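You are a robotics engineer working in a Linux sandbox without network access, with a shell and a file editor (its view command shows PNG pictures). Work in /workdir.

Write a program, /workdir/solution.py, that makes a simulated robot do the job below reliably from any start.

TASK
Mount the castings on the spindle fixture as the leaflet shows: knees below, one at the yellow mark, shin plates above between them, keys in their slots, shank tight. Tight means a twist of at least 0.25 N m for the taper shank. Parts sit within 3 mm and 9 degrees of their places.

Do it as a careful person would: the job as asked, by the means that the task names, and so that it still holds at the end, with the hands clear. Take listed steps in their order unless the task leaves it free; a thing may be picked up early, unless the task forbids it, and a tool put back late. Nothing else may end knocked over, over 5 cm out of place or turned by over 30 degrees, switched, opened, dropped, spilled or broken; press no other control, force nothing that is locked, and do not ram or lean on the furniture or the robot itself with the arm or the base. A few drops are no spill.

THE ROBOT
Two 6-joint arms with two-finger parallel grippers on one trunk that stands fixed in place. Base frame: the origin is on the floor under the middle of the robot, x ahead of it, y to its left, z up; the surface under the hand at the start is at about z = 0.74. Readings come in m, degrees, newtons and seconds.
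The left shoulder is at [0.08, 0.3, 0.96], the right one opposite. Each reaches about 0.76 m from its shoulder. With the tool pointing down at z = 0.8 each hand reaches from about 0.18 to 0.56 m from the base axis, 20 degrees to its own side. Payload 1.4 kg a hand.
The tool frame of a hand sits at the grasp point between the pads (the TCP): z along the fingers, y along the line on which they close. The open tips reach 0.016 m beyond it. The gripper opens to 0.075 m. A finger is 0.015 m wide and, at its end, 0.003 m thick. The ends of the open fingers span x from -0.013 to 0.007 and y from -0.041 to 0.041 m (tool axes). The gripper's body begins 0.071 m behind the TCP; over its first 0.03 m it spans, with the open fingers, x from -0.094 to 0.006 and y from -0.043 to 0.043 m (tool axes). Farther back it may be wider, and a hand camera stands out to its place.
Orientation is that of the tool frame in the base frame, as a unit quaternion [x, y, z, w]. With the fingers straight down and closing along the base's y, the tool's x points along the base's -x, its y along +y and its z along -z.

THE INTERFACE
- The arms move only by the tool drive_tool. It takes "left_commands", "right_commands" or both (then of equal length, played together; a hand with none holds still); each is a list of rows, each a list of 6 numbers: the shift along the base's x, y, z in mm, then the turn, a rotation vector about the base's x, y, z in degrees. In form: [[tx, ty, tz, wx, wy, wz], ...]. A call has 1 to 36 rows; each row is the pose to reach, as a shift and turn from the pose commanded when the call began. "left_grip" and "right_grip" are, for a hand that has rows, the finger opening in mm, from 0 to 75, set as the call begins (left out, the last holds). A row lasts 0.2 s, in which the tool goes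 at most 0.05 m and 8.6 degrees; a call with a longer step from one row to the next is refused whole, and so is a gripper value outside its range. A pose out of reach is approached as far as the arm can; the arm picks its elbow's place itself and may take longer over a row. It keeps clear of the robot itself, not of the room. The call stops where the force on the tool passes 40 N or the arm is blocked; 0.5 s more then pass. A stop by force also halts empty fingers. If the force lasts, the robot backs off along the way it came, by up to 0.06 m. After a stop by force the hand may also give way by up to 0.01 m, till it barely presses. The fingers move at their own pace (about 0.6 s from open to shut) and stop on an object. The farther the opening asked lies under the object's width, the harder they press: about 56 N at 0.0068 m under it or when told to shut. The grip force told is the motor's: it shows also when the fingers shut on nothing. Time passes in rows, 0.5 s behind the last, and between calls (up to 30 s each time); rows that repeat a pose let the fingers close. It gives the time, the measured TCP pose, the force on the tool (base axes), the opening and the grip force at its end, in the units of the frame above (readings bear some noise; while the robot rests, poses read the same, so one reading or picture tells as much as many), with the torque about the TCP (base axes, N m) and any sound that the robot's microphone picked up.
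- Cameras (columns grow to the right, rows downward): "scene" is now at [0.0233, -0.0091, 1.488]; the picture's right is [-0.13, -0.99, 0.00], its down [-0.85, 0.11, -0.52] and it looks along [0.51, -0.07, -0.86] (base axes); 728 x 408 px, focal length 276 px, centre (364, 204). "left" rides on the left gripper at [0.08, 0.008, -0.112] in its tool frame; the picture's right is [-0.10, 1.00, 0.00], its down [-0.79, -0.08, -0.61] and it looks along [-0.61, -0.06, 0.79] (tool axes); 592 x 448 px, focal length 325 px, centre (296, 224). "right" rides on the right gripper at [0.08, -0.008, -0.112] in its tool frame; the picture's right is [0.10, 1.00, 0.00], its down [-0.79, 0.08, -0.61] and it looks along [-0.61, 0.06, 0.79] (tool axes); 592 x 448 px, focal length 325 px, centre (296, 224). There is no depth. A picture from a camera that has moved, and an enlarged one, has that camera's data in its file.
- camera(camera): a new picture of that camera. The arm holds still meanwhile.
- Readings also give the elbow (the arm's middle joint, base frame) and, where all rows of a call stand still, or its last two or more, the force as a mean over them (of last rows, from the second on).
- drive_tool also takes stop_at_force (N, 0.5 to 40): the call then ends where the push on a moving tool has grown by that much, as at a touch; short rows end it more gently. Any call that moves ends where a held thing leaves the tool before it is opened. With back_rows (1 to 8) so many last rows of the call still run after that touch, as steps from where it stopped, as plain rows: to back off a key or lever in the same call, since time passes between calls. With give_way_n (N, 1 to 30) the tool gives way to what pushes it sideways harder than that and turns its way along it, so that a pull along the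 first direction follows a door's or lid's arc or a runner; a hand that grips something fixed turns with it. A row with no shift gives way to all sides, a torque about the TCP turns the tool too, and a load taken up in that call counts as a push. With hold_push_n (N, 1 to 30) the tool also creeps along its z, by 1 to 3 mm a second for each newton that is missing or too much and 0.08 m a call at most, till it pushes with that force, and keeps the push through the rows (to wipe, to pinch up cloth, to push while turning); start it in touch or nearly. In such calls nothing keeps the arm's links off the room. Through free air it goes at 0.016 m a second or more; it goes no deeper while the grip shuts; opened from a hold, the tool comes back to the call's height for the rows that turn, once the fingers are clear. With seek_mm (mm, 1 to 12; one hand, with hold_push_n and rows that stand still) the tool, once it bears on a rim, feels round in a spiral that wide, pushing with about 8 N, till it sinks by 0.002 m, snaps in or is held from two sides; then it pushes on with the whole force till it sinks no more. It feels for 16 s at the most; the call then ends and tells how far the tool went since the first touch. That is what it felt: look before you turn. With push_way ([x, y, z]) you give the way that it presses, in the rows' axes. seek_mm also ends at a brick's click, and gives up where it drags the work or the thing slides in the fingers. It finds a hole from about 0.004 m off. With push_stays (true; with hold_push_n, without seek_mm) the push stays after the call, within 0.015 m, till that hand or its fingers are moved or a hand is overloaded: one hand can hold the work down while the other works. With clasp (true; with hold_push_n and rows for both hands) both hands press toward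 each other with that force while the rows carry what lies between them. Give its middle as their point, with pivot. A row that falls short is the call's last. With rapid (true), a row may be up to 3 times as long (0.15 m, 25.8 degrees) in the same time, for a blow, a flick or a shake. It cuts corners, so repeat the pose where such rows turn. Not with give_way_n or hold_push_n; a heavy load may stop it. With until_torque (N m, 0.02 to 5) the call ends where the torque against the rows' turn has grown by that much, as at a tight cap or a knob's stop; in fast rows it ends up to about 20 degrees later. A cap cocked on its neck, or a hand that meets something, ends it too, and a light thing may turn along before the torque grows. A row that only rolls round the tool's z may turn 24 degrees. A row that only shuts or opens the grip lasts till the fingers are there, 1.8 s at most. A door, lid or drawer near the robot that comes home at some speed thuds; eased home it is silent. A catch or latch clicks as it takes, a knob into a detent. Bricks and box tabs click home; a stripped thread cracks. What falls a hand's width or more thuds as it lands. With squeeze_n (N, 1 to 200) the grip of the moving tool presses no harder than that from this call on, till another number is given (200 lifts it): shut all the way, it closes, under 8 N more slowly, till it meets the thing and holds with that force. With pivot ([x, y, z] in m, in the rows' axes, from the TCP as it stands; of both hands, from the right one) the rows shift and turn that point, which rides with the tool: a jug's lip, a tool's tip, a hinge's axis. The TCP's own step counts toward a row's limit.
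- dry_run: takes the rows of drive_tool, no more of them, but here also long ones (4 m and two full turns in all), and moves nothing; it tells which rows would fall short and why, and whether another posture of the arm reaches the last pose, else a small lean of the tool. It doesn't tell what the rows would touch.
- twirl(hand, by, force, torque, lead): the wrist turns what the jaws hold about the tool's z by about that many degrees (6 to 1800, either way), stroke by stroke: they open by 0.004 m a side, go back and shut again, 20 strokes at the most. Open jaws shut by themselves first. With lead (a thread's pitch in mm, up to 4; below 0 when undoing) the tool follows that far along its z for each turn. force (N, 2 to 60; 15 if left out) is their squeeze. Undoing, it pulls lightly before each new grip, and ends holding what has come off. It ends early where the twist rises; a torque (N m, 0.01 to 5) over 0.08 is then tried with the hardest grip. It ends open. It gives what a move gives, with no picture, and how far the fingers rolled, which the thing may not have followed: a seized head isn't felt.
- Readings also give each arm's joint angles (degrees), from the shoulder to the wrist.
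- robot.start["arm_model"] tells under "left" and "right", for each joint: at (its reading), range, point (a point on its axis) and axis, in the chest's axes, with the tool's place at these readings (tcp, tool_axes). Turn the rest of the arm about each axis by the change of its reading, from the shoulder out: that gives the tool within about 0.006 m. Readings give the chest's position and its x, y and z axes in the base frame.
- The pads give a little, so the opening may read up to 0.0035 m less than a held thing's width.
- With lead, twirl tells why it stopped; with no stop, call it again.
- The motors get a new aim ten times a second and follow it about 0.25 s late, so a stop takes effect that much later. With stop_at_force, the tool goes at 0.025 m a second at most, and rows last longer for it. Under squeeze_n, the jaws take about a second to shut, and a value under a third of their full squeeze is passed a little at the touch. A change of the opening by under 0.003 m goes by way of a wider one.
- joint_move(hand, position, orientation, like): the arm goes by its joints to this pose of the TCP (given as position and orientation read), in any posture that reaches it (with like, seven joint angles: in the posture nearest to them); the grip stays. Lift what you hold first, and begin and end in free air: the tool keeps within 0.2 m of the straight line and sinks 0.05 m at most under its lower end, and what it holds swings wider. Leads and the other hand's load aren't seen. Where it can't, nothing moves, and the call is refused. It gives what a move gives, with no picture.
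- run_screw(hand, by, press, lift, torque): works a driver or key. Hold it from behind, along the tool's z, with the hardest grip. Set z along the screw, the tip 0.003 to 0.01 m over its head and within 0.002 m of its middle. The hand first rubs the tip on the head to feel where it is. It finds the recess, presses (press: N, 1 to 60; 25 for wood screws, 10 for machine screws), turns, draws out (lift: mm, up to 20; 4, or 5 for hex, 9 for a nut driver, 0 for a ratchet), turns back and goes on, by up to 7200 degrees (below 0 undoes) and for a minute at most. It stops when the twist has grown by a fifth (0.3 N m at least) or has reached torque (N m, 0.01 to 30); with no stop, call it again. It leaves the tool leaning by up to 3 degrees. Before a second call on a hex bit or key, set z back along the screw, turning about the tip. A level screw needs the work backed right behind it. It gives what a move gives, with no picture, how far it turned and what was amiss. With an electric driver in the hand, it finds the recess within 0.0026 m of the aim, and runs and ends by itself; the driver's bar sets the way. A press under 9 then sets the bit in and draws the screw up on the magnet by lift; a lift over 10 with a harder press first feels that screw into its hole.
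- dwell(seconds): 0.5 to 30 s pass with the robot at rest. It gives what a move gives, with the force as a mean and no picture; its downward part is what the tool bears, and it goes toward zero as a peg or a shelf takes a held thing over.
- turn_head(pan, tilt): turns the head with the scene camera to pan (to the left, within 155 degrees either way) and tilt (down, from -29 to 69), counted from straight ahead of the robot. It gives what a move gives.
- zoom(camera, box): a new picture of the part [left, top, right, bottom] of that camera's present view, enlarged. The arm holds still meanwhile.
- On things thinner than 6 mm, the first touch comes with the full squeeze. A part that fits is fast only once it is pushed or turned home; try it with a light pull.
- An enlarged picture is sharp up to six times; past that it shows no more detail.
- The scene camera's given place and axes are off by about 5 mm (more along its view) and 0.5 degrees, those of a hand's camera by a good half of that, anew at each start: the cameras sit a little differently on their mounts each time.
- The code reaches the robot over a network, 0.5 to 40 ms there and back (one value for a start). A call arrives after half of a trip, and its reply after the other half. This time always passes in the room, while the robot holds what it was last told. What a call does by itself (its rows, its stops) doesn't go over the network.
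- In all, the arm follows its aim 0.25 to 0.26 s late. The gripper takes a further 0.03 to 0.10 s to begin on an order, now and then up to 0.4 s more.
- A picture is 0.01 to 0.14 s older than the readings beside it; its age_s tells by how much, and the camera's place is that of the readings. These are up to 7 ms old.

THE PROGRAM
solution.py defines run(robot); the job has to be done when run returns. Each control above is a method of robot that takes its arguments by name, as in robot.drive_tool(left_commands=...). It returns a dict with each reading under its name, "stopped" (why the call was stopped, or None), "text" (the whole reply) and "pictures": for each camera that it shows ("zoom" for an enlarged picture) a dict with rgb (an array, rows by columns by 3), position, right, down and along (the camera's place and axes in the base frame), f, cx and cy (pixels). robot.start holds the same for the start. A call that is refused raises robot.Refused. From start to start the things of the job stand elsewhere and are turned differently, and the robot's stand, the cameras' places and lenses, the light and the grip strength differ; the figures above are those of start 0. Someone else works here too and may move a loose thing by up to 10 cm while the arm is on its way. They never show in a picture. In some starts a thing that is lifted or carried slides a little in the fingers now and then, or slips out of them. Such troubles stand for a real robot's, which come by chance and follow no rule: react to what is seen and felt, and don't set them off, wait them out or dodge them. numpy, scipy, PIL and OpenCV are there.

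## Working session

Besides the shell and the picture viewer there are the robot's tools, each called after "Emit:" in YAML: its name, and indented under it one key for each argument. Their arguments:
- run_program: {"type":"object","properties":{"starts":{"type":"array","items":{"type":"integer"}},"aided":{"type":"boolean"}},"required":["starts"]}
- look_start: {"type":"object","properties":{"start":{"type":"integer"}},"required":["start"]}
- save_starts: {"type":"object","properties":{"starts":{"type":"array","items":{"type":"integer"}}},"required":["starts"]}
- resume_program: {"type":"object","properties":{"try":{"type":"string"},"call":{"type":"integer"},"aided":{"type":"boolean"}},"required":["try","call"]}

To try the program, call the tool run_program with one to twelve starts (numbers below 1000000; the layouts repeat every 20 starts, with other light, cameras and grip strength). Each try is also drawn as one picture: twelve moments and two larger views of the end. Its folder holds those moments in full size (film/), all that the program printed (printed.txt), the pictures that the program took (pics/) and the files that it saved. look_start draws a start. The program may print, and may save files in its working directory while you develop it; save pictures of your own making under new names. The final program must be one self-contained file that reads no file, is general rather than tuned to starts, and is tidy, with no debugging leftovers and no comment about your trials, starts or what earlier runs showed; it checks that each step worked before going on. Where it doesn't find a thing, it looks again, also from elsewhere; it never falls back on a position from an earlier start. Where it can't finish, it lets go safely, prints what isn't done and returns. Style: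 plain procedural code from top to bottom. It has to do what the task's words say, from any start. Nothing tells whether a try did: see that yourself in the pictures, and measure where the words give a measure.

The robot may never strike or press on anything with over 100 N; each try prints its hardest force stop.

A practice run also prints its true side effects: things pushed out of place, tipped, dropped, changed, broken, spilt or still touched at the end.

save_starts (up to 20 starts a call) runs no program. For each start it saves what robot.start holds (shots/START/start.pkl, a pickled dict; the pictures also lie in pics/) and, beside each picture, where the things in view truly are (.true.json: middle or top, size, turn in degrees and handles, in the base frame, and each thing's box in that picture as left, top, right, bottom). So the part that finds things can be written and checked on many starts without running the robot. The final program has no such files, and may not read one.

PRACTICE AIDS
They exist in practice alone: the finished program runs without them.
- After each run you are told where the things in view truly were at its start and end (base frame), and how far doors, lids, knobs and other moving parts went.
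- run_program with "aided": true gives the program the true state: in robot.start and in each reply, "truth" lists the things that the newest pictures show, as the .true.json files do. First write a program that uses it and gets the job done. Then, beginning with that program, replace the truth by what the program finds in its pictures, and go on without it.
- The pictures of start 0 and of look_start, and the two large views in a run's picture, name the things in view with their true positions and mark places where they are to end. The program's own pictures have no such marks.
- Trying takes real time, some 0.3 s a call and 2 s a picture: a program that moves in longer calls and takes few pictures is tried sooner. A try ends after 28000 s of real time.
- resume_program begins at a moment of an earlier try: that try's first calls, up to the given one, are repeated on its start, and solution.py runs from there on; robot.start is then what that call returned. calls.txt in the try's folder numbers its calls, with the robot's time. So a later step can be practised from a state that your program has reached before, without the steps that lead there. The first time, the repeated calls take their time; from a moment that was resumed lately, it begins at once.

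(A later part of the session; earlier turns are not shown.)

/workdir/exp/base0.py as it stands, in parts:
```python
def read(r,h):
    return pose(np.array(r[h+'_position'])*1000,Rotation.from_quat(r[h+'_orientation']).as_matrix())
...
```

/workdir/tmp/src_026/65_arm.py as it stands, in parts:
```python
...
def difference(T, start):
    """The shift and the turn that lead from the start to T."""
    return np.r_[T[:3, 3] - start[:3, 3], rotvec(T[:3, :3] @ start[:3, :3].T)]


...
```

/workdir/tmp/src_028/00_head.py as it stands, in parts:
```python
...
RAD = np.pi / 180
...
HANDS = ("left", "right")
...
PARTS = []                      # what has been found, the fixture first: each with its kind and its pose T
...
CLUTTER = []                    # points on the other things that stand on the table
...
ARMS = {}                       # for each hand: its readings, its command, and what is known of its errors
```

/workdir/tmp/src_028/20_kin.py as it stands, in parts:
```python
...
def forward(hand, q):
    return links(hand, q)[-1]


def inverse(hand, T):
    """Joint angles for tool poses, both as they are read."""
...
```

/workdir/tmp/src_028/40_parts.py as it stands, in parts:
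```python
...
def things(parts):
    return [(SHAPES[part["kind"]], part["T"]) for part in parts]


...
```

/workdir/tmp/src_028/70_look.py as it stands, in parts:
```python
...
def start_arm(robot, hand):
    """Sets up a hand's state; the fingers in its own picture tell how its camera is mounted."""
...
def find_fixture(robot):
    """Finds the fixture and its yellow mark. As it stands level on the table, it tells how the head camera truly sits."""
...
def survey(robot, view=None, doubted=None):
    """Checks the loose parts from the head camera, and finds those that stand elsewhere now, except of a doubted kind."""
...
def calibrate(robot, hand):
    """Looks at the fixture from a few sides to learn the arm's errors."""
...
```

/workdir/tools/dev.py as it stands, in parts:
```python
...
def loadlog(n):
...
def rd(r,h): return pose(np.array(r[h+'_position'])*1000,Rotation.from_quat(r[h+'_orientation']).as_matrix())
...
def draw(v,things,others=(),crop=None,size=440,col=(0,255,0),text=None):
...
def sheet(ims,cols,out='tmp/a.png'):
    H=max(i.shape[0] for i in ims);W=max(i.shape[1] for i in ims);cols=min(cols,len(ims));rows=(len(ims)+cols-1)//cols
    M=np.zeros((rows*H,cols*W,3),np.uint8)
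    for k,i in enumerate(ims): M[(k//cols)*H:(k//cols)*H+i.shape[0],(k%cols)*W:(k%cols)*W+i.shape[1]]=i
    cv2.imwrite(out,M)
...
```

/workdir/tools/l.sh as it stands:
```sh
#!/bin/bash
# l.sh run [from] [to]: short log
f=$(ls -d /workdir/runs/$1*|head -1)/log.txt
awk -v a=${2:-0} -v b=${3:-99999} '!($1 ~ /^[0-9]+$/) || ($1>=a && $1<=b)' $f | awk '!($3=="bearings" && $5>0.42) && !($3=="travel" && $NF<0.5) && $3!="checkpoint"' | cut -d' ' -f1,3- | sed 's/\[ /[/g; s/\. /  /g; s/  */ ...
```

Emit:
run_program:
  starts: [73,75,61,68,69,70,71,77,64,66]
  aided: true

```text
start 73: the program ran to its end; ended at 1426 s after 811 calls; force stops 0; side effects: none; picture: runs/028_start73/film.png
truly, at the start (base frame, m): star deck middle [0.513, -0.16, 0.752], turned -109.0 degrees; socket bush middle [0.316, 0.141, 0.757], turned 10.0 degrees; small knee casting middle [0.583, 0.328, 0.78], turned 12.0 degrees; socket bush middle [0.402, 0.146, 0.757], turned 51.0 degrees; small knee casting middle [0.62, 0.273, 0.781], turned -76.0 degrees; socket bush middle [0.354, 0.026, 0.757], turned 0.0 degrees; small knee casting middle [0.614, 0.188, 0.781], turned -87.0 degrees; star deck middle [0.583, -0.485, 0.752], turned 70.0 degrees; socket bush middle [0.315, 0.202, 0.757], turned -117.0 degrees; small shin plate middle [0.547, 0.364, 0.77], turned -103.0 degrees; socket bush middle [0.539, 0.504, 0.757], turned -63.0 degrees; small shin plate middle [0.54, 0.279, 0.77], turned -95.0 degrees; socket bush middle [0.322, 0.403, 0.757], turned -123.0 degrees; small shin plate middle [0.534, 0.194, 0.77], turned -87.0 degrees; spacer tube middle [0.629, 0.027, 0.772], turned 49.0 degrees; collar middle [0.403, -0.344, 0.751], turned 9.0 degrees
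truly, at the end (base frame, m): star deck middle [0.485, 0.0, 0.782], turned -92.0 degrees; socket bush middle [0.463, 0.059, 0.881], turned 31.0 degrees; small knee casting middle [0.428, 0.003, 0.819], turned -92.0 degrees; socket bush middle [0.566, 0.001, 0.881], turned 91.0 degrees; small knee casting middle [0.535, 0.059, 0.819], turned 148.0 degrees; socket bush middle [0.465, -0.059, 0.881], turned -29.0 degrees; small knee casting middle [0.531, -0.062, 0.819], turned 29.0 degrees; star deck middle [0.491, 0.012, 0.872], turned -149.0 degrees; socket bush middle [0.53, -0.061, 0.791], turned -152.0 degrees; small shin plate middle [0.568, 0.002, 0.898], turned 91.0 degrees; socket bush middle [0.43, 0.002, 0.791], turned -92.0 degrees; small shin plate middle [0.463, 0.06, 0.898], turned -148.0 degrees; socket bush middle [0.534, 0.058, 0.791], turned 148.0 degrees; small shin plate middle [0.464, -0.061, 0.898], turned -28.0 degrees; spacer tube middle [0.499, 0.0, 0.827], turned -66.0 degrees; collar middle [0.499, 0.001, 0.896], turned 59.0 degrees
stack 18

start 75: the program ran to its end; ended at 1395 s after 808 calls; force stops 0; side effects: none; picture: runs/028_start75/film.png
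truly, at the start (base frame, m): star deck middle [0.557, -0.183, 0.752], turned -143.0 degrees; socket bush middle [0.368, 0.171, 0.757], turned -1.0 degrees; small knee casting middle [0.594, 0.39, 0.781], turned -86.0 degrees; socket bush middle [0.327, 0.053, 0.757], turned 49.0 degrees; small knee casting middle [0.613, 0.307, 0.781], turned -78.0 degrees; socket bush middle [0.546, 0.127, 0.757], turned 93.0 degrees; small knee casting middle [0.765, 0.322, 0.759], turned 132.0 degrees; star deck middle [0.492, -0.466, 0.752], turned 42.0 degrees; socket bush middle [0.307, 0.208, 0.757], turned -76.0 degrees; small shin plate middle [0.516, 0.372, 0.77], turned -86.0 degrees; socket bush middle [0.431, 0.385, 0.757], turned 70.0 degrees; small shin plate middle [0.535, 0.289, 0.77], turned -78.0 degrees; socket bush middle [0.333, 0.258, 0.757], turned 6.0 degrees; small shin plate middle [0.554, 0.206, 0.77], turned -70.0 degrees; spacer tube middle [0.404, -0.132, 0.772], turned -113.0 degrees; collar middle [0.35, -0.066, 0.751], turned 76.0 degrees
truly, at the end (base frame, m): star deck middle [0.491, 0.011, 0.872], turned -150.0 degrees; socket bush middle [0.532, 0.059, 0.791], turned -30.0 degrees; small knee casting middle [0.533, -0.06, 0.819], turned 29.0 degrees; socket bush middle [0.532, -0.059, 0.791], turned 30.0 degrees; small knee casting middle [0.533, 0.06, 0.819], turned 150.0 degrees; socket bush middle [0.464, 0.059, 0.881], turned -150.0 degrees; small knee casting middle [0.429, 0.0, 0.819], turned -90.0 degrees; star deck middle [0.505, -0.012, 0.782], turned 30.0 degrees; socket bush middle [0.464, -0.06, 0.881], turned -30.0 degrees; small shin plate middle [0.568, 0.0, 0.898], turned 90.0 degrees; socket bush middle [0.566, 0.0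, 0.881], turned 90.0 degrees; small shin plate middle [0.464, 0.061, 0.898], turned -150.0 degrees; socket bush middle [0.43, 0.0, 0.791], turned -90.0 degrees; small shin plate middle [0.464, -0.061, 0.898], turned -30.0 degrees; spacer tube middle [0.499, 0.0, 0.827], turned -106.0 degrees; collar middle [0.498, -0.001, 0.896], turned 49.0 degrees
stack 18

start 61: the program ran to its end; ended at 1239 s after 715 calls; force stops 1, the hardest at 40 N; side effects: none; picture: runs/028_start61/film.png
truly, at the start (base frame, m): star deck middle [0.482, -0.109, 0.752], turned -100.0 degrees; socket bush middle [0.369, 0.384, 0.757], turned 72.0 degrees; small knee casting middle [0.616, 0.451, 0.781], turned -96.0 degrees; socket bush middle [0.347, 0.116, 0.757], turned 82.0 degrees; small knee casting middle [0.632, 0.352, 0.781], turned -95.0 degrees; socket bush middle [0.377, 0.017, 0.757], turned -122.0 degrees; small knee casting middle [0.624, 0.28, 0.781], turned -80.0 degrees; star deck middle [0.626, -0.354, 0.752], turned -22.0 degrees; socket bush middle [0.42, 0.375, 0.757], turned 64.0 degrees; small shin plate middle [0.536, 0.447, 0.77], turned -96.0 degrees; socket bush middle [0.401, 0.465, 0.757], turned 98.0 degrees; small shin plate middle [0.54, 0.362, 0.77], turned -88.0 degrees; socket bush middle [0.301, 0.203, 0.757], turned 49.0 degrees; small shin plate middle [0.543, 0.277, 0.77], turned -80.0 degrees; spacer tube middle [0.643, 0.094, 0.772], turned -169.0 degrees; collar middle [0.366, -0.298, 0.751], turned -24.0 degrees
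truly, at the end (base frame, m): star deck middle [0.484, 0.05, 0.782], turned -90.0 degrees; socket bush middle [0.566, 0.049, 0.881], turned 89.0 degrees; small knee casting middle [0.428, 0.049, 0.819], turned -90.0 degrees; socket bush middle [0.463, -0.008, 0.881], turned 151.0 degrees; small knee casting middle [0.533, -0.009, 0.819], turned 30.0 degrees; socket bush middle [0.532, -0.009, 0.791], turned -150.0 degrees; small knee casting middle [0.534, 0.11, 0.819], turned 149.0 degrees; star deck middle [0.511, 0.05, 0.872], turned 89.0 degrees; socket bush middle [0.532, 0.109, 0.791], turned -30.0 degrees; small shin plate middle [0.568, 0.049, 0.898], turned 89.0 degrees; socket bush middle [0.429, 0.05, 0.791], turned 90.0 degrees; small shin plate middle [0.464, 0.111, 0.898], turned -151.0 degrees; socket bush middle [0.465, 0.109, 0.881], turned 29.0 degrees; small shin plate middle [0.462, -0.009, 0.898], turned -28.0 degrees; spacer tube middle [0.499, 0.049, 0.827], turned -142.0 degrees; collar middle [0.499, 0.05, 0.896], turned 19.0 degrees
stack 18

start 68: the program ran to its end; ended at 1238 s after 730 calls; force stops 0; side effects: none; picture: runs/028_start68/film.png
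truly, at the start (base frame, m): star deck middle [0.551, -0.25, 0.752], turned -101.0 degrees; socket bush middle [0.354, 0.388, 0.757], turned 38.0 degrees; small knee casting middle [0.564, 0.357, 0.781], turned -109.0 degrees; socket bush middle [0.371, 0.034, 0.757], turned 34.0 degrees; small knee casting middle [0.549, 0.273, 0.781], turned -101.0 degrees; socket bush middle [0.638, -0.015, 0.757], turned -110.0 degrees; small knee casting middle [0.534, 0.189, 0.781], turned -93.0 degrees; star deck middle [0.416, -0.455, 0.752], turned 174.0 degrees; socket bush middle [0.428, 0.497, 0.757], turned -18.0 degrees; small shin plate middle [0.465, 0.361, 0.77], turned 158.0 degrees; socket bush middle [0.307, 0.085, 0.757], turned 121.0 degrees; small shin plate middle [0.47, 0.287, 0.77], turned -101.0 degrees; socket bush middle [0.615, 0.081, 0.757], turned -121.0 degrees; small shin plate middle [0.455, 0.203, 0.77], turned -93.0 degrees; spacer tube middle [0.585, -0.1, 0.772], turned 176.0 degrees; collar middle [0.378, -0.11, 0.751], turned 155.0 degrees
truly, at the end (base frame, m): star deck middle [0.485, 0.0, 0.782], turned -90.0 degrees; socket bush middle [0.43, 0.0, 0.791], turned -90.0 degrees; small knee casting middle [0.532, 0.061, 0.819], turned 150.0 degrees; socket bush middle [0.533, -0.059, 0.791], turned 30.0 degrees; small knee casting middle [0.534, -0.059, 0.819], turned 30.0 degrees; socket bush middle [0.464, -0.059, 0.881], turned 149.0 degrees; small knee casting middle [0.429, -0.001, 0.819], turned -90.0 degrees; star deck middle [0.491, 0.012, 0.872], turned -150.0 degrees; socket bush middle [0.566, 0.0, 0.881], turned -91.0 degrees; small shin plate middle [0.465, 0.36, 0.77], turned 158.0 degrees; socket bush middle [0.532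, 0.06, 0.791], turned 150.0 degrees; small shin plate middle [0.47, 0.287, 0.77], turned -101.0 degrees; socket bush middle [0.614, 0.08, 0.757], turned -123.0 degrees; small shin plate middle [0.455, 0.203, 0.77], turned -93.0 degrees; spacer tube middle [0.498, -0.001, 0.827], turned 146.0 degrees; collar middle [0.378, -0.11, 0.751], turned 155.0 degrees
Not mounted: bush, shin, shin, shin, collar, flange, shank
Not done: the shank isn't tight.
stack 11

start 69: the program ran to its end; ended at 1465 s after 910 calls; force stops 21, the hardest at 153 N; side effects: none; picture: runs/028_start69/film.png
truly, at the start (base frame, m): star deck middle [0.484, -0.276, 0.752], turned 0.0 degrees; socket bush middle [0.394, 0.114, 0.757], turned 167.0 degrees; small knee casting middle [0.649, 0.261, 0.781], turned -104.0 degrees; socket bush middle [0.481, 0.286, 0.757], turned -150.0 degrees; small knee casting middle [0.641, 0.176, 0.781], turned -96.0 degrees; socket bush middle [0.349, 0.065, 0.757], turned 68.0 degrees; small knee casting middle [0.634, 0.091, 0.781], turned -88.0 degrees; star deck middle [0.494, -0.52, 0.752], turned 55.0 degrees; socket bush middle [0.35, 0.263, 0.757], turned -11.0 degrees; small shin plate middle [0.572, 0.291, 0.77], turned 65.0 degrees; socket bush middle [0.48, 0.17, 0.757], turned -88.0 degrees; small shin plate middle [0.561, 0.182, 0.77], turned -96.0 degrees; socket bush middle [0.45, 0.216, 0.757], turned -33.0 degrees; small shin plate middle [0.554, 0.098, 0.77], turned -88.0 degrees; spacer tube middle [0.605, -0.006, 0.772], turned 169.0 degrees; collar middle [0.339, -0.254, 0.751], turned -103.0 degrees
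truly, at the end (base frame, m): star deck middle [0.511, -0.051, 0.872], turned 87.0 degrees; socket bush middle [0.534, 0.008, 0.791], turned 148.0 degrees; small knee casting middle [0.531, -0.111, 0.819], turned 28.0 degrees; socket bush middle [0.462, -0.107, 0.881], turned 147.0 degrees; small knee casting middle [0.534, 0.009, 0.819], turned 148.0 degrees; small knee casting middle [0.429, -0.048, 0.819], turned -93.0 degrees; star deck middle [0.504, -0.062, 0.782], turned 28.0 degrees; socket bush middle [0.566, -0.053, 0.881], turned -93.0 degrees; small shin plate middle [0.568, -0.053, 0.898], turned 88.0 degrees; socket bush middle [0.467, 0.01, 0.881], turned -153.0 degrees; small shin plate middle [0.466, 0.011, 0.898], turned -153.0 degrees; socket bush middle [0.43, -0.048, 0.791], turned -92.0 degrees; small shin plate middle [0.461, -0.108, 0.898], turned -34.0 degrees; spacer tube middle [0.498, -0.05, 0.827], turned 96.0 degrees; collar middle [0.497, -0.05, 0.896], turned -96.0 degrees; rack flange middle [0.498, -0.05, 0.912], turned -86.0 degrees
Not done: the shank isn't tight.
stack 18

start 70: the program ran to its end; ended at 91 s after 38 calls; force stops 0; side effects: fx deck0 is still touched; picture: runs/028_start70/film.png
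truly, at the start (base frame, m): star deck middle [0.475, -0.261, 0.752], turned -123.0 degrees; socket bush middle [0.336, -0.024, 0.757], turned 10.0 degrees; small knee casting middle [0.615, 0.235, 0.781], turned -104.0 degrees; socket bush middle [0.383, 0.265, 0.757], turned -61.0 degrees; small knee casting middle [0.608, 0.15, 0.781], turned -96.0 degrees; socket bush middle [0.648, -0.015, 0.757], turned 65.0 degrees; small knee casting middle [0.601, 0.065, 0.781], turned -88.0 degrees; star deck middle [0.486, -0.491, 0.752], turned 70.0 degrees; socket bush middle [0.431, 0.374, 0.757], turned -130.0 degrees; small shin plate middle [0.535, 0.241, 0.77], turned -104.0 degrees; socket bush middle [0.409, 0.143, 0.757], turned 178.0 degrees; small shin plate middle [0.528, 0.156, 0.77], turned -96.0 degrees; socket bush middle [0.386, -0.04, 0.757], turned -35.0 degrees; small shin plate middle [0.521, 0.071, 0.77], turned -88.0 degrees; spacer tube middle [0.299, -0.2, 0.772], turned -88.0 degrees; collar middle [0.31, -0.356, 0.751], turned -126.0 degrees
truly, at the end (base frame, m): star deck middle [0.205, -0.684, 0.972], turned 77.0 degrees; socket bush middle [0.336, -0.024, 0.757], turned 10.0 degrees; small knee casting middle [0.615, 0.235, 0.781], turned -104.0 degrees; socket bush middle [0.383, 0.265, 0.757], turned -61.0 degrees; small knee casting middle [0.608, 0.15, 0.781], turned -96.0 degrees; socket bush middle [0.648, -0.015, 0.757], turned 65.0 degrees; small knee casting middle [0.601, 0.065, 0.781], turned -88.0 degrees; star deck middle [0.486, -0.491, 0.752], turned 70.0 degrees; socket bush middle [0.431, 0.374, 0.757], turned -130.0 degrees; small shin plate middle [0.535, 0.241, 0.77], turned -104.0 degrees; socket bush middle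 [0.409, 0.143, 0.757], turned 178.0 degrees; small shin plate middle [0.528, 0.156, 0.77], turned -96.0 degrees; socket bush middle [0.386, -0.04, 0.757], turned -35.0 degrees; small shin plate middle [0.521, 0.071, 0.77], turned -88.0 degrees; spacer tube middle [0.299, -0.2, 0.772], turned -88.0 degrees; collar middle [0.31, -0.356, 0.751], turned -126.0 degrees
Not mounted: deck, bush, bush, bush, knee, knee, knee, spacer, deck, bush, bush, bush, shin, shin, shin, collar, flange, shank
Not done: the shank isn't tight.
stack 0

start 71: the program ran to its end; ended at 446 s after 262 calls; force stops 0; side effects: none; picture: runs/028_start71/film.png
truly, at the start (base frame, m): star deck middle [0.607, -0.239, 0.752], turned 156.0 degrees; socket bush middle [0.463, 0.152, 0.757], turned -133.0 degrees; small knee casting middle [0.657, 0.318, 0.781], turned -103.0 degrees; socket bush middle [0.549, 0.44, 0.757], turned 109.0 degrees; small knee casting middle [0.651, 0.233, 0.781], turned -95.0 degrees; socket bush middle [0.521, 0.056, 0.757], turned 1.0 degrees; small knee casting middle [0.646, 0.148, 0.781], turned -87.0 degrees; star deck middle [0.541, -0.481, 0.752], turned 26.0 degrees; socket bush middle [0.409, 0.121, 0.757], turned -50.0 degrees; small shin plate middle [0.576, 0.323, 0.77], turned -103.0 degrees; socket bush middle [0.352, 0.343, 0.757], turned -75.0 degrees; small shin plate middle [0.571, 0.238, 0.77], turned -95.0 degrees; socket bush middle [0.36, 0.044, 0.757], turned 37.0 degrees; small shin plate middle [0.547, 0.137, 0.77], turned 32.0 degrees; spacer tube middle [0.439, -0.118, 0.772], turned 121.0 degrees; collar middle [0.373, -0.349, 0.751], turned 109.0 degrees
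truly, at the end (base frame, m): star deck middle [0.537, -0.251, 0.752], turned -135.0 degrees; socket bush middle [0.463, 0.152, 0.757], turned -133.0 degrees; small knee casting middle [0.657, 0.318, 0.781], turned -103.0 degrees; socket bush middle [0.549, 0.44, 0.757], turned 109.0 degrees; small knee casting middle [0.651, 0.233, 0.781], turned -95.0 degrees; socket bush middle [0.521, 0.056, 0.757], turned 1.0 degrees; small knee casting middle [0.646, 0.148, 0.781], turned -87.0 degrees; star deck middle [0.541, -0.481, 0.752], turned 26.0 degrees; socket bush middle [0.409, 0.121, 0.757], turned -50.0 degrees; small shin plate middle [0.576, 0.323, 0.77], turned -103.0 degrees; socket bush middle [0.352, 0.343, 0.757], turned -75.0 degrees; small shin plate middle [0.571, 0.238, 0.77], turned -95.0 degrees; socket bush middle [0.36, 0.044, 0.757], turned 37.0 degrees; small shin plate middle [0.547, 0.137, 0.77], turned 32.0 degrees; spacer tube middle [0.439, -0.118, 0.772], turned 121.0 degrees; collar middle [0.373, -0.349, 0.751], turned 109.0 degrees
Not mounted: deck, bush, bush, bush, knee, knee, knee, spacer, deck, bush, bush, bush, shin, shin, shin, collar, flange, shank
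Not done: the shank isn't tight.
stack 0

start 77: the program ran to its end; ended at 1301 s after 721 calls; force stops 0; side effects: none; picture: runs/028_start77/film.png
truly, at the start (base frame, m): star deck middle [0.466, -0.274, 0.752], turned 108.0 degrees; socket bush middle [0.331, 0.119, 0.757], turned -111.0 degrees; small knee casting middle [0.548, 0.263, 0.781], turned -97.0 degrees; socket bush middle [0.386, 0.132, 0.757], turned 103.0 degrees; small knee casting middle [0.551, 0.178, 0.781], turned -89.0 degrees; socket bush middle [0.552, -0.037, 0.757], turned -26.0 degrees; small knee casting middle [0.554, 0.093, 0.781], turned -81.0 degrees; star deck middle [0.53, -0.535, 0.752], turned 52.0 degrees; socket bush middle [0.356, 0.317, 0.757], turned -159.0 degrees; small shin plate middle [0.468, 0.26, 0.77], turned -97.0 degrees; socket bush middle [0.47, 0.017, 0.757], turned 77.0 degrees; small shin plate middle [0.471, 0.175, 0.77], turned -89.0 degrees; socket bush middle [0.303, 0.359, 0.757], turned -44.0 degrees; small shin plate middle [0.474, 0.09, 0.77], turned -81.0 degrees; spacer tube middle [0.314, -0.185, 0.772], turned 127.0 degrees; collar middle [0.301, -0.307, 0.751], turned -14.0 degrees
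truly, at the end (base frame, m): star deck middle [0.455, -0.112, 0.782], turned 29.0 degrees; socket bush middle [0.515, -0.101, 0.881], turned -91.0 degrees; small knee casting middle [0.481, -0.162, 0.819], turned 30.0 degrees; socket bush middle [0.38, -0.099, 0.791], turned 89.0 degrees; small knee casting middle [0.484, -0.04, 0.819], turned 150.0 degrees; socket bush middle [0.481, -0.16, 0.791], turned 29.0 degrees; small knee casting middle [0.378, -0.099, 0.819], turned -91.0 degrees; star deck middle [0.461, -0.1, 0.872], turned 89.0 degrees; socket bush middle [0.413, -0.158, 0.881], turned 149.0 degrees; small shin plate middle [0.517, -0.101, 0.898], turned 90.0 degrees; socket bush middle [0.483, -0.041, 0.791], turned 149.0 degrees; small shin plate middle [0.415, -0.039, 0.898], turned -152.0 degrees; socket bush middle [0.415, -0.041, 0.881], turned -151.0 degrees; small shin plate middle [0.413, -0.159, 0.898], turned -31.0 degrees; spacer tube middle [0.448, -0.1, 0.827], turned 143.0 degrees; collar middle [0.449, -0.1, 0.896], turned -15.0 degrees
stack 18

start 64: the program ran to its end; ended at 1140 s after 666 calls; force stops 0; side effects: none; picture: runs/028_start64/film.png
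truly, at the start (base frame, m): star deck middle [0.561, -0.109, 0.752], turned 113.0 degrees; socket bush middle [0.338, 0.226, 0.757], turned 147.0 degrees; small knee casting middle [0.578, 0.501, 0.781], turned -103.0 degrees; socket bush middle [0.44, 0.251, 0.757], turned 64.0 degrees; socket bush middle [0.382, 0.057, 0.757], turned -53.0 degrees; small knee casting middle [0.566, 0.331, 0.781], turned -87.0 degrees; star deck middle [0.6, -0.381, 0.752], turned 38.0 degrees; socket bush middle [0.334, 0.357, 0.757], turned -37.0 degrees; small shin plate middle [0.498, 0.507, 0.77], turned -103.0 degrees; socket bush middle [0.315, 0.161, 0.757], turned -54.0 degrees; small shin plate middle [0.492, 0.422, 0.77], turned -95.0 degrees; socket bush middle [0.541, 0.249, 0.757], turned 48.0 degrees; small shin plate middle [0.486, 0.337, 0.77], turned -87.0 degrees; spacer tube middle [0.62, 0.184, 0.772], turned -144.0 degrees; collar middle [0.384, -0.208, 0.751], turned 81.0 degrees; rack flange middle [0.366, -0.318, 0.745], turned -103.0 degrees
truly, at the end (base frame, m): star deck middle [0.505, 0.112, 0.782], turned 149.0 degrees; socket bush middle [0.533, 0.158, 0.791], turned 149.0 degrees; small knee casting middle [0.429, 0.101, 0.819], turned -91.0 degrees; socket bush middle [0.43, 0.101, 0.791], turned 89.0 degrees; small knee casting middle [0.534, 0.159, 0.819], turned 149.0 degrees; socket bush middle [0.531, 0.04, 0.791], turned -151.0 degrees; small knee casting middle [0.531, 0.039, 0.819], turned 29.0 degrees; star deck middle [0.511, 0.1, 0.872], turned 88.0 degrees; socket bush middle [0.466, 0.16, 0.881], turned 29.0 degrees; small shin plate middle [0.568, 0.099, 0.898], turned 88.0 degrees; socket bush middle [0.462, 0.042, 0.881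], turned -30.0 degrees; small shin plate middle [0.466, 0.161, 0.898], turned -151.0 degrees; socket bush middle [0.566, 0.098, 0.881], turned 88.0 degrees; small shin plate middle [0.462, 0.041, 0.898], turned -29.0 degrees; spacer tube middle [0.499, 0.1, 0.827], turned -143.0 degrees; collar middle [0.498, 0.101, 0.896], turned 109.0 degrees
stack 18

start 66: the program ran to its end; ended at 1282 s after 721 calls; force stops 0; side effects: none; picture: runs/028_start66/film.png
truly, at the start (base frame, m): star deck middle [0.603, -0.284, 0.752], turned -119.0 degrees; socket bush middle [0.373, 0.331, 0.757], turned -179.0 degrees; small knee casting middle [0.577, 0.357, 0.781], turned -92.0 degrees; socket bush middle [0.569, 0.049, 0.757], turned -103.0 degrees; small knee casting middle [0.588, 0.273, 0.781], turned -84.0 degrees; socket bush middle [0.368, 0.179, 0.757], turned -107.0 degrees; small knee casting middle [0.598, 0.188, 0.781], turned -76.0 degrees; star deck middle [0.502, -0.536, 0.752], turned 33.0 degrees; socket bush middle [0.419, 0.282, 0.757], turned 130.0 degrees; small shin plate middle [0.498, 0.348, 0.77], turned -92.0 degrees; socket bush middle [0.3, 0.089, 0.757], turned 159.0 degrees; small shin plate middle [0.508, 0.263, 0.77], turned -84.0 degrees; socket bush middle [0.311, 0.037, 0.757], turned 177.0 degrees; small shin plate middle [0.518, 0.178, 0.77], turned -76.0 degrees; spacer tube middle [0.464, -0.305, 0.772], turned -174.0 degrees; collar middle [0.356, -0.422, 0.751], turned -173.0 degrees
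truly, at the end (base frame, m): star deck middle [0.485, -0.05, 0.782], turned -89.0 degrees; socket bush middle [0.531, 0.009, 0.791], turned 151.0 degrees; small knee casting middle [0.532, 0.01, 0.819], turned 151.0 degrees; socket bush middle [0.533, -0.108, 0.791], turned -149.0 degrees; small knee casting middle [0.429, -0.051, 0.819], turned -88.0 degrees; socket bush middle [0.464, 0.009, 0.881], turned -151.0 degrees; small knee casting middle [0.534, -0.109, 0.819], turned 31.0 degrees; star deck middle [0.511, -0.05, 0.872], turned 89.0 degrees; socket bush middle [0.464, -0.108, 0.881], turned 149.0 degrees; small shin plate middle [0.568, -0.051, 0.898], turned 89.0 degrees; socket bush middle [0.43, -0.051, 0.791], turned 91.0 degrees; small shin plate middle [0.464, 0.009, 0.898], turned -151.0 degrees; socket bush middle [0.566, -0.051, 0.881], turned 89.0 degrees; small shin plate middle [0.464, -0.11, 0.898], turned -30.0 degrees; spacer tube middle [0.499, -0.05, 0.827], turned -146.0 degrees; collar middle [0.498, -0.049, 0.896], turned -109.0 degrees
stack 18
```

```bash
cd /workdir; tools/l.sh 028_start70; echo; tools/l.sh 028_start71 0 90
```

```text
0 mount left 0.67 [2.2 -1.9 -0.9]
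0 mount right 0.66 [6.1 -2.5 0.3]
9 survey [] #1
15 bearings left 0.18 [21.3 3.8 9.8] [-0.2 -1.2 1.5] reach 19.87 1000
15 bearings left 0.21 [23 2.7 8.8] [0.2 -1.6 1 ] reach 21.62 1000
23 MOVE 0 deck r goal 3.65 33.0 [498.8 -266.4 751.1] tilt 35.0
25 measure deck 0.74 [-0.1 0.1 0.2] [0.1 -0.3 0.1] #2
28 pick off [-0.3 0.8 2 ]
29 width 32.9 33.0 [0.6 0.8 2.1]
30 lifted deck [1 -1.8 -1.7] [0.8 -2.2 -2.3 -0.4 -0.3 -0.1]
31 watch left 2.85 10.75
35 bearings left 0.42 [-4.2 2.7 -2.3] [0.3 0.7 0 ] reach 14.53 147
35 measure deck 0.32 [-0.7 -0.1 -2.8] [0.1 0.5 -0.2] #3
35 off [2 -0.3 171.4 -0.6 0.3 0.1] [0.2 0.1 0.5 -0 -0.2 -0.1]
36 NOTE aside True 99.0
36 NOTE aside False 99.0
36 NOTE failed
37 NOTE aside False 99.0
38 END 0 real 136.01 cpu 18.68

0 mount left 0.65 [-0.8 -2.5 4.2]
0 mount right 0.63 [-3.4 -3.6 6.3]
9 survey [] #1
13 bearings left 0.13 [3.9 -0.7 4.3] [-0.3 0.1 0.6] reach 18.92 1000
13 bearings left 0.13 [3.8 -0.7 4.2] [-0.3 0.2 0.7] reach 20.55 1000
15 bearings left 0.17 [-4.9 -12.3 10 ] [-0.6 0.5 -1.6] reach 26.41 1000
15 bearings left 0.17 [-5.1 -11.7 10.6] [-0.5 0.5 -1.9] reach 27.75 1000
15 bearings left 0.21 [-9 -18.4 10.4] [0.2 -1.4 -3.4] reach 55.81 1000
15 bearings left 0.14 [1.3 -7.6 12.9] [-0.7 0.1 -0.5] reach 29.13 1000
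23 MOVE 0 deck r goal 1.76 17.8 [618.9 -240 751.8] tilt 45.0
25 measure deck 0.74 [0.4 0 -0.2] [-0.2 0.3 -0 ] #2
26 pick off [0 1.1 1 ]
27 width 17.7 17.8 [0.2 1.3 1.1]
28 lifted deck [2.1 0.8 2.4] [1.9 0.3 2.1 0 -0.4 -0.1]
29 watch left 3.15 11.08
33 bearings left 0.19 [0.8 -4.3 -0.3] [-0.2 -1.2 -0.5] reach 21.28 177
33 measure deck 0.39 [1.3 0.2 -1.1] [-0 0 -0.7] #3
33 off [-1 3.1 171.1 -0.1 0.2 0.1] [1.2 -0.2 2.1 0.1 -0.2 0.1]
34 NOTE aside True 0.73
37 measure deck 0.7 [0.1 0.3 -1 ] [-0.1 0 -0.5] #4
37 off [1.1 -2.1 10 -0.4 -0.1 -0.7] [1.7 0.3 2 0.1 -0.4 0.1]
38 down 2.04 [3 -0.3 3.8 0 -0.4 0.1]
39 down -2.5 [4.7 -0.4 2 0 -0.9 0.2]
40 eased [2.1 -1.4 1.2 -0.4 -0.2 0.1]
44 measure deck 0.73 [3.2 -0.7 -0.9] [0.1 -0.5 0.6] #5
44 PLACED deck [3.2 -0.6 -0.8] [0.1 -0.5 0.6]
44 NOTE failed
44 MOVE 0 deck r goal 4.2 17.8 [555.1 -272.4 751.6] tilt 45.0
46 measure deck 0.72 [0.2 0.4 -0.3] [0 0.1 0.1] #6
51 pick off [-1.3 1.2 1.2]
52 width 17.9 17.8 [2.8 -0.1 1.3]
53 lifted deck [4 -0.9 -3.8] [3.8 -2.4 -4.4 -0.7 -1 0.2]
54 watch left 2.13 2.13
57 bearings left 0.18 [0.5 -2.9 1.6] [-0.4 0.2 -0.3] reach 21.3 181
57 measure deck 0.39 [-1.5 0.2 -1.3] [0.3 0.7 0.4] #7
57 off [1.6 -0.5 173 -0.3 0.1 -0.1] [1.2 -0.8 0.8 -0.2 -0.2 0.1]
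58 NOTE aside True 0.73
61 measure deck 0.71 [-0.8 -0.9 -1.4] [-0.4 0.6 0.3] #8
61 off [0.3 -2.9 10.3 -0.6 0.3 -0.2] [2 0.7 3 -0 -0.5 -0 ]
62 down 2.27 [1.1 0.9 2.6 -0.2 -0.2 -0.5]
63 down -2.5 [2.3 2 1.2 0.1 -0.4 -0.1]
67 measure deck 0.72 [2.6 3.1 -0.8] [0.1 0.2 -0 ] #9
67 PLACED deck [2.5 3.1 -0.8] [0.1 0.2 -0 ]
67 NOTE failed
67 MOVE 0 deck r goal 6.04 17.8 [554.5 -268.6 751.7] tilt 45.0
69 measure deck 0.74 [0.1 0.2 -0.1] [0.1 0.1 0.1] #10
70 pick off [-1.3 -0.2 1.7]
71 width 17.5 17.8 [-0.4 0.7 1.5]
72 lifted deck [-0.8 0.9 -1.4] [-0.4 0.2 -0.7 0.1 0 -0 ]
73 watch left 2.13 2.13
76 bearings left 0.17 [1.4 -0.4 0.9] [0 -0.1 -0.1] reach 21.28 175
76 measure deck 0.38 [0.1 -0 -0.9] [0 0.4 -0.3] #11
76 off [0.9 -1.5 171.3 -0.1 0.5 0 ] [0.6 -1.2 0.8 0 0.2 0 ]
77 NOTE aside True 0.73
80 measure deck 0.71 [0.3 0.8 -1.1] [-0.4 0.2 -0.4] #12
80 off [0.2 -0.4 10.5 -0.4 0.1 -0.3] [0.6 0.3 2.1 0 -0 0.3]
81 down 2.51 [1.2 0.1 3.8 -0.1 0 0.3]
82 down -2.5 [3.3 -0.3 1.2 -0.2 -0.6 0.2]
86 measure deck 0.73 [3.7 -0.1 -0.9] [0.1 -0.2 0.4] #13
86 PLACED deck [3.7 -0.1 -0.8] [0.1 -0.2 0.4]
86 NOTE failed
86 MOVE 0 deck r goal 8.13 17.8 [555.6 -271.9 751.6] tilt 45.0
88 measure deck 0.73 [0.4 0.9 -0.5] [0.1 0.2 0.1] #14
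```

```bash
cd /workdir && for s in 70 71; do grep -E "^(9|1[0-9]|2[0-3]) " runs/028_start$s/log.txt | grep -E "bearings left" | cut -c1-120; echo; done; ls runs/028_start71/pics | head -30 | grep png; cat > tmp/t10.py <<'E'
exec(open('/workdir/tools/dev.py').read())
# replays the calibration of a run offline
class Fake:
    def __init__(s,n): s.L=loadlog(n); s.k=0; s.start=s.load(s.L[0][3])
    def load(s,r):
        for p in r['pictures'].values(): p['rgb']=cv2.imread(p['file'])[:,:,::-1].copy()
        return r
    def __getattr__(s,name):
        def call(**kw):
            s.k+=1; assert s.L[s.k][1]==name,(s.k,name,s.L[s.k][1]); return s.load(s.L[s.k][3])
        return call
E
cat > tmp/t11.py <<'E'
exec(open('/workdir/tmp/t10.py').read())
ims=[]
for n in (70,71):
    r=Fake((28,n)); PARTS.clear(); CLUTTER.clear()
    for h in HANDS: start_arm(r,h)
    v=find_fixture(r); survey(r,v)
    tb=take_bearings
    def take_bearings(view,hand,lm,rough=False):
        tb(view,hand,lm,rough)
        if not rough: ims.append(draw(view,things(PARTS),view['hands']))
    calibrate(r,'left'); take_bearings=tb
    print(ARMS['left']['error'][:6]/RAD)
sheet(ims,3)
E
timeout 200 python3 tmp/t11.py
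```

```text
11 26 bearings left 0.76 [ 16.3 -13.3 12. ] [-0.9 -2. 4. ] reach 136.49 1000
11 26 bearings left 0.69 [-0.9 -1.6 -0.4] [-0.1 -0.2 -0.2] reach 140.76 1000
13 29 bearings left 0.74 [-20.4 19.5 -24.3] [1.8 2.2 0.3] reach 22.65 1000
13 29 bearings left 0.71 [ 0.3 0.3 -1.1] [0.1 0.1 0.1] reach 23.09 1000
15 31 bearings left 0.18 [21.3 3.8 9.8] [-0.2 -1.2 1.5] reach 19.87 1000
15 31 bearings left 0.21 [23. 2.7 8.8] [ 0.2 -1.6 1. ] reach 21.62 1000
15 31 bearings left 0.68 [ 31.1 -13.6 46.2] [-2.3 -3.3 0.6] reach 53.07 1000
15 31 bearings left 0.66 [ 0.4 -1.7 -1. ] [ 0.1 -0. -0.4] reach 54.43 1000

11 23 bearings left 0.77 [-19.3 3.9 -5.9] [0.7 4.1 1.7] reach 135.9 1000
11 23 bearings left 0.61 [ 1.3 -0.4 -2.5] [ 0.2 -0.1 0.1] reach 153.24 1000
13 26 bearings left 0.13 [ 3.9 -0.7 4.3] [-0.3 0.1 0.6] reach 18.92 1000
13 26 bearings left 0.13 [ 3.8 -0.7 4.2] [-0.3 0.2 0.7] reach 20.55 1000
13 26 bearings left 0.68 [ 27.3 -17.5 38.1] [-3.5 -4.4 0.1] reach 49.97 1000
13 26 bearings left 0.65 [ 2.2 -1.9 -1.8] [0.2 0.2 0. ] reach 51.65 1000
15 28 bearings left 0.17 [ -4.9 -12.3 10. ] [-0.6 0.5 -1.6] reach 26.41 1000
15 28 bearings left 0.17 [ -5.1 -11.7 10.6] [-0.5 0.5 -1.9] reach 27.75 1000
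15 28 bearings left 0.21 [ -9. -18.4 10.4] [ 0.2 -1.4 -3.4] reach 55.81 1000
15 28 bearings left 0.14 [ 1.3 -7.6 12.9] [-0.7 0.1 -0.5] reach 29.13 1000

000_left.png
000_right.png
000_scene.png
005_zoom.png
006_zoom.png
007_zoom.png
008_zoom.png
009_zoom.png
010_zoom.png
013_zoom.png
015_zoom.png
017_zoom.png
021_zoom.png
024_zoom.png
026_zoom.png
[ 0.7   0.13  0.47  4.97 -0.47 -3.9 ]
[-0.34  0.21  0.19 -1.62  0.08 -2.59]
```

View /workdir/tmp/a.png

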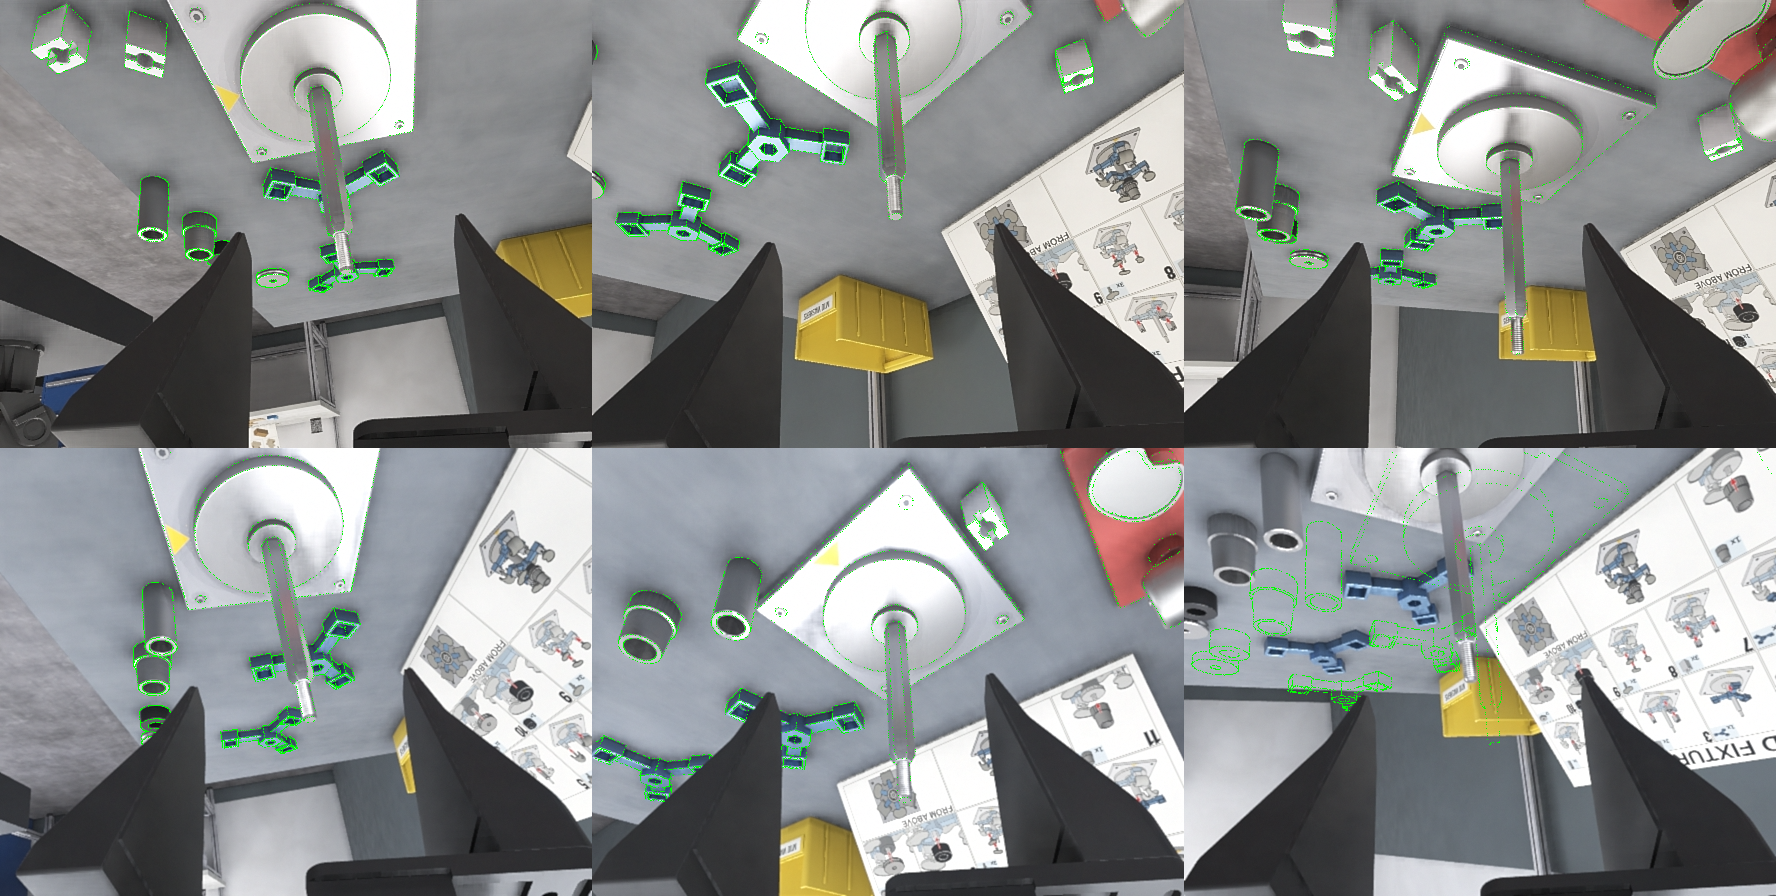

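```bash
cd /workdir && cat > tmp/t12.py <<'E'
exec(open('/workdir/tools/dev.py').read())
for n in (70,71,77):
    for k,name,kw,r,dt in loadlog((28,n))[:24]:
        if name=='drive_tool' and 'left_commands' in kw:
            T=rd(r,'left'); q=inverse('left',T); print(n,k,q/RAD,r['left_joint angles'],difference(forward('left',q),T)[:3],T[:3,3],r['left_contact_force'])
E
timeout 100 python3 tmp/t12.py; grep -A12 "^def true_pose" tmp/src_026/65_arm.py
```

```text
70 2 [-71.28   5.39  94.57  60.35  90.33   0.81] [-71.3, 5.3, 0.0, 94.6, 60.3, 90.3, 0.8] [ 0.  0. -0.] [167.5 618.4 998.5] [1.8, 0.5, -0.2]
70 10 [ 29.87  52.45  26.06  77.93  69.   -55.2 ] [29.9, 52.9, 0.0, 25.3, 78.4, 69.0, -55.3] [-0.  0. -0.] [507.8  13.  996.5] [-0.5, -0.7, -1.4]
70 12 [44.2  32.04 56.79 61.69 92.47  5.03] [44.2, 32.1, 0.0, 56.8, 61.6, 92.5, 5.0] [ 0. -0. -0.] [ 409.2  -35.  1018. ] [4.8, -4.5, 4.0]
70 14 [ 31.09   9.32 109.11  26.24  72.03 -21.27] [31.1, 9.3, 0.0, 109.1, 26.3, 72.0, -21.3] [0. 0. 0.] [392.8  57.1 939.5] [2.8, -2.1, 1.2]
70 16 [-73.47  -0.58 101.11  56.02  89.5    3.53] [-73.5, -0.6, 0.0, 101.2, 56.0, 89.6, 3.5] [-0. -0. -0.] [ 156.3  609.9 1000.3] [0.2, -2.4, -2.1]
71 2 [-71.05   5.36  94.79  59.82  90.35   1.3 ] [-71.0, 5.4, 0.0, 94.7, 59.9, 90.4, 1.2] [0. 0. 0.] [169.5 619.1 997.9] [0.2, -0.1, -1.0]
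71 10 [ 22.77  55.51  21.73  83.33  68.98 -54.81] [22.8, 55.6, 0.0, 21.4, 83.5, 68.9, -54.9] [ 0. -0.  0.] [529.3  74.7 985.3] [5.9, -2.3, 0.0]
71 12 [35.02 40.25 47.52 71.46 89.66  2.01] [35.0, 40.3, 0.0, 47.4, 71.6, 89.6, 2.0] [ 0. -0.  0.] [449.3  24.1 990.7] [-3.7, 3.0, -4.7]
71 14 [ 21.89  16.53  90.42  35.78  69.08 -24.45] [21.9, 16.5, 0.0, 90.5, 35.8, 69.1, -24.5] [-0.  0.  0.] [469.1  90.  987.1] [1.9, -1.7, 1.3]
71 16 [-69.37   5.78  89.65  62.35  90.84   4.81] [-69.4, 5.8, 0.0, 89.7, 62.4, 90.7, 4.8] [-0.  0.  0.] [ 183.2  623.8 1020.1] [2.4, 3.3, 1.4]
77 2 [-70.97   5.35  94.48  60.43  90.72   1.23] [-71.0, 5.4, 0.0, 94.4, 60.5, 90.8, 1.3] [-0.  0.  0.] [168.5 618.  999.1] [2.0, 2.0, 0.5]
77 10 [ 33.2   49.43  27.97  87.23  68.76 -56.07] [33.2, 49.9, 0.0, 27.1, 87.8, 68.8, -56.2] [-0.  0. -0.] [ 453.2   11.4 1003.6] [6.8, -4.2, 3.5]
77 12 [46.22 22.94 72.11 58.75 89.93 -2.42] [46.2, 22.9, 0.0, 72.2, 58.7, 90.0, -2.4] [-0.  0.  0.] [ 364.9  -15.7 1006.3] [6.1, -5.6, 3.7]
77 14 [ 31.35   4.85 108.93  30.06  68.79 -30.59] [31.3, 4.9, 0.0, 108.8, 30.2, 68.8, -30.6] [ 0. -0.  0.] [381.2  58.3 965.4] [3.3, -2.4, 2.1]
77 16 [-70.98   6.36  94.14  58.89  90.62  -0.61] [-71.0, 6.3, 0.0, 94.1, 58.9, 90.6, -0.7] [0. 0. 0.] [170.1 626.4 996.3] [-0.7, -0.8, 0.6]
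def true_pose(hand, T):
    """Where the tool is when it reads T."""
    arm, q = ARMS[hand], inverse(hand, T)[0]
    e = arm["error"]
    q = q + e[OFFSET] + e[SAG] * joint_terms(hand, q)[1] + e[BACKLASH] * arm["play"]
    T = about(ROOT[hand], e[BASE]) @ forward(hand, q) @ pose(e[TIP])
    return about(T[:3, 3], e[REST]) @ T


def joints_for(hand, T):
    """The joint readings at which the tool truly is at T, or as near as it gets."""
    arm = ARMS[hand]
    e = arm["error"]
```

```bash
cd /workdir && for d in runs/028_start* runs/026_start4[0235]; do echo -n "$(basename $d) "; awk '$3=="bearings" && $1<23 && $5>0.45 {gsub(/[\[\]]/," "); if($1!=last) printf " %s(%.0f,%.1f)",substr($4,1,1),sqrt($6*$6+$7*$7+$8*$8),sqrt($9*$9+$10*$10+$11*$11); last=$1}' $d/log.txt; echo; done; diff tmp/src_026/70_look.py src/70_look.py | head -60; grep -A3 ERROR_SPREAD tmp/src_026/65_arm.py | head -12
```

```text
028_start61  l(22,2.8) l(4,0.6) l(3,0.2) r(7,1.5) r(7,0.4) r(2,0.5)
028_start64  l(9,2.1) l(4,0.5) l(3,0.3) r(12,2.8) r(4,0.2) r(2,0.8)
028_start66  l(7,2.9) l(4,0.5) l(2,0.4) r(8,3.2) r(2,1.0) r(3,0.3)
028_start68  l(18,2.4) l(2,0.6) l(2,0.3) r(18,3.0) r(4,0.8) r(3,0.1)
028_start69  l(15,1.5) l(3,0.4) l(1,0.2) r(28,8.2) r(1,0.3) r(4,0.5)
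028_start70  l(24,4.6) l(37,2.9) l(57,4.1) r(7,0.7) r(4,0.8) r(2,0.2)
028_start71  l(21,4.5) l(50,5.6) r(13,2.5) r(4,0.3) r(3,0.4)
028_start73  l(22,5.0) l(4,0.4) l(3,0.3) r(17,5.1) r(5,0.6) r(2,0.2)
028_start75  l(25,3.5) l(2,0.7) l(2,0.2) r(25,3.8) r(2,0.2) r(4,0.6)
028_start77  l(11,2.7) l(5,0.5) l(1,0.5) r(12,2.4) r(3,0.2) r(4,0.3)
026_start40  l(13,2.1) l(4,0.5) l(3,0.5) r(4,1.2) r(4,0.4) r(4,0.4)
026_start42  l(25,5.1) l(4,0.8) l(3,0.3) r(9,2.5) r(4,0.6) r(4,0.2)
026_start43  l(14,2.3) l(3,0.4) l(2,0.3) r(13,2.3) r(5,0.8) r(3,0.2)
026_start45  l(27,5.0) l(3,0.3) l(2,0.4) r(6,1.3) r(3,0.3) r(3,0.3)
24c24
<     ARMS[hand] = dict(read=T, command=T, aim=T, sent=inverse(hand, T)[0], trim=np.zeros(6), lead=np.zeros(6), play=np.zeros(6),
---
>     ARMS[hand] = dict(read=T, command=T, aim=T, sent=inverse(hand, T), trim=np.zeros(6), lead=np.zeros(6), play=np.zeros(6),
111c111
<     costs = 2 * shortfall(inverse(hand, tools)[1], 3, 15)
---
>     costs = 2 * shortfall(leeway(hand, tools), 3, 15)
ERROR_SPREAD = np.r_[np.array([0.8, 0.7, 1, 2.5, 2, 3, 0, 0.15, 0.5, 0.5, 1.2, 0.4, 0.15, 0.04, 0.03, 0.04, 0.1, 0.1]) * RAD,
                     13, 8, 4, 0.3 * RAD, 0.8 * RAD, 0, 2, 2, 2, np.diag(spread(0.9, 0.9, 0.25, 0.25))]


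--
    keep = np.ones(len(ERROR_SPREAD))
    keep[REST] = 0.95 * np.exp(-norm(step[:3]) / 200 - norm(step[3:]) / 0.7)
    arm["error"] = arm["error"] * keep
    arm["doubt"] = arm["doubt"] * np.outer(keep, keep) + np.diag((1 - keep ** 2 + 1e-5) * ERROR_SPREAD ** 2)
    arm.update(read=T, opening=reply[hand + "_grip_width"] * 1000, twist=reply[hand + "_moment"][2])
    if arm["part"]:
        arm["part"]["T"] = tool(hand) @ arm["hold"]
```

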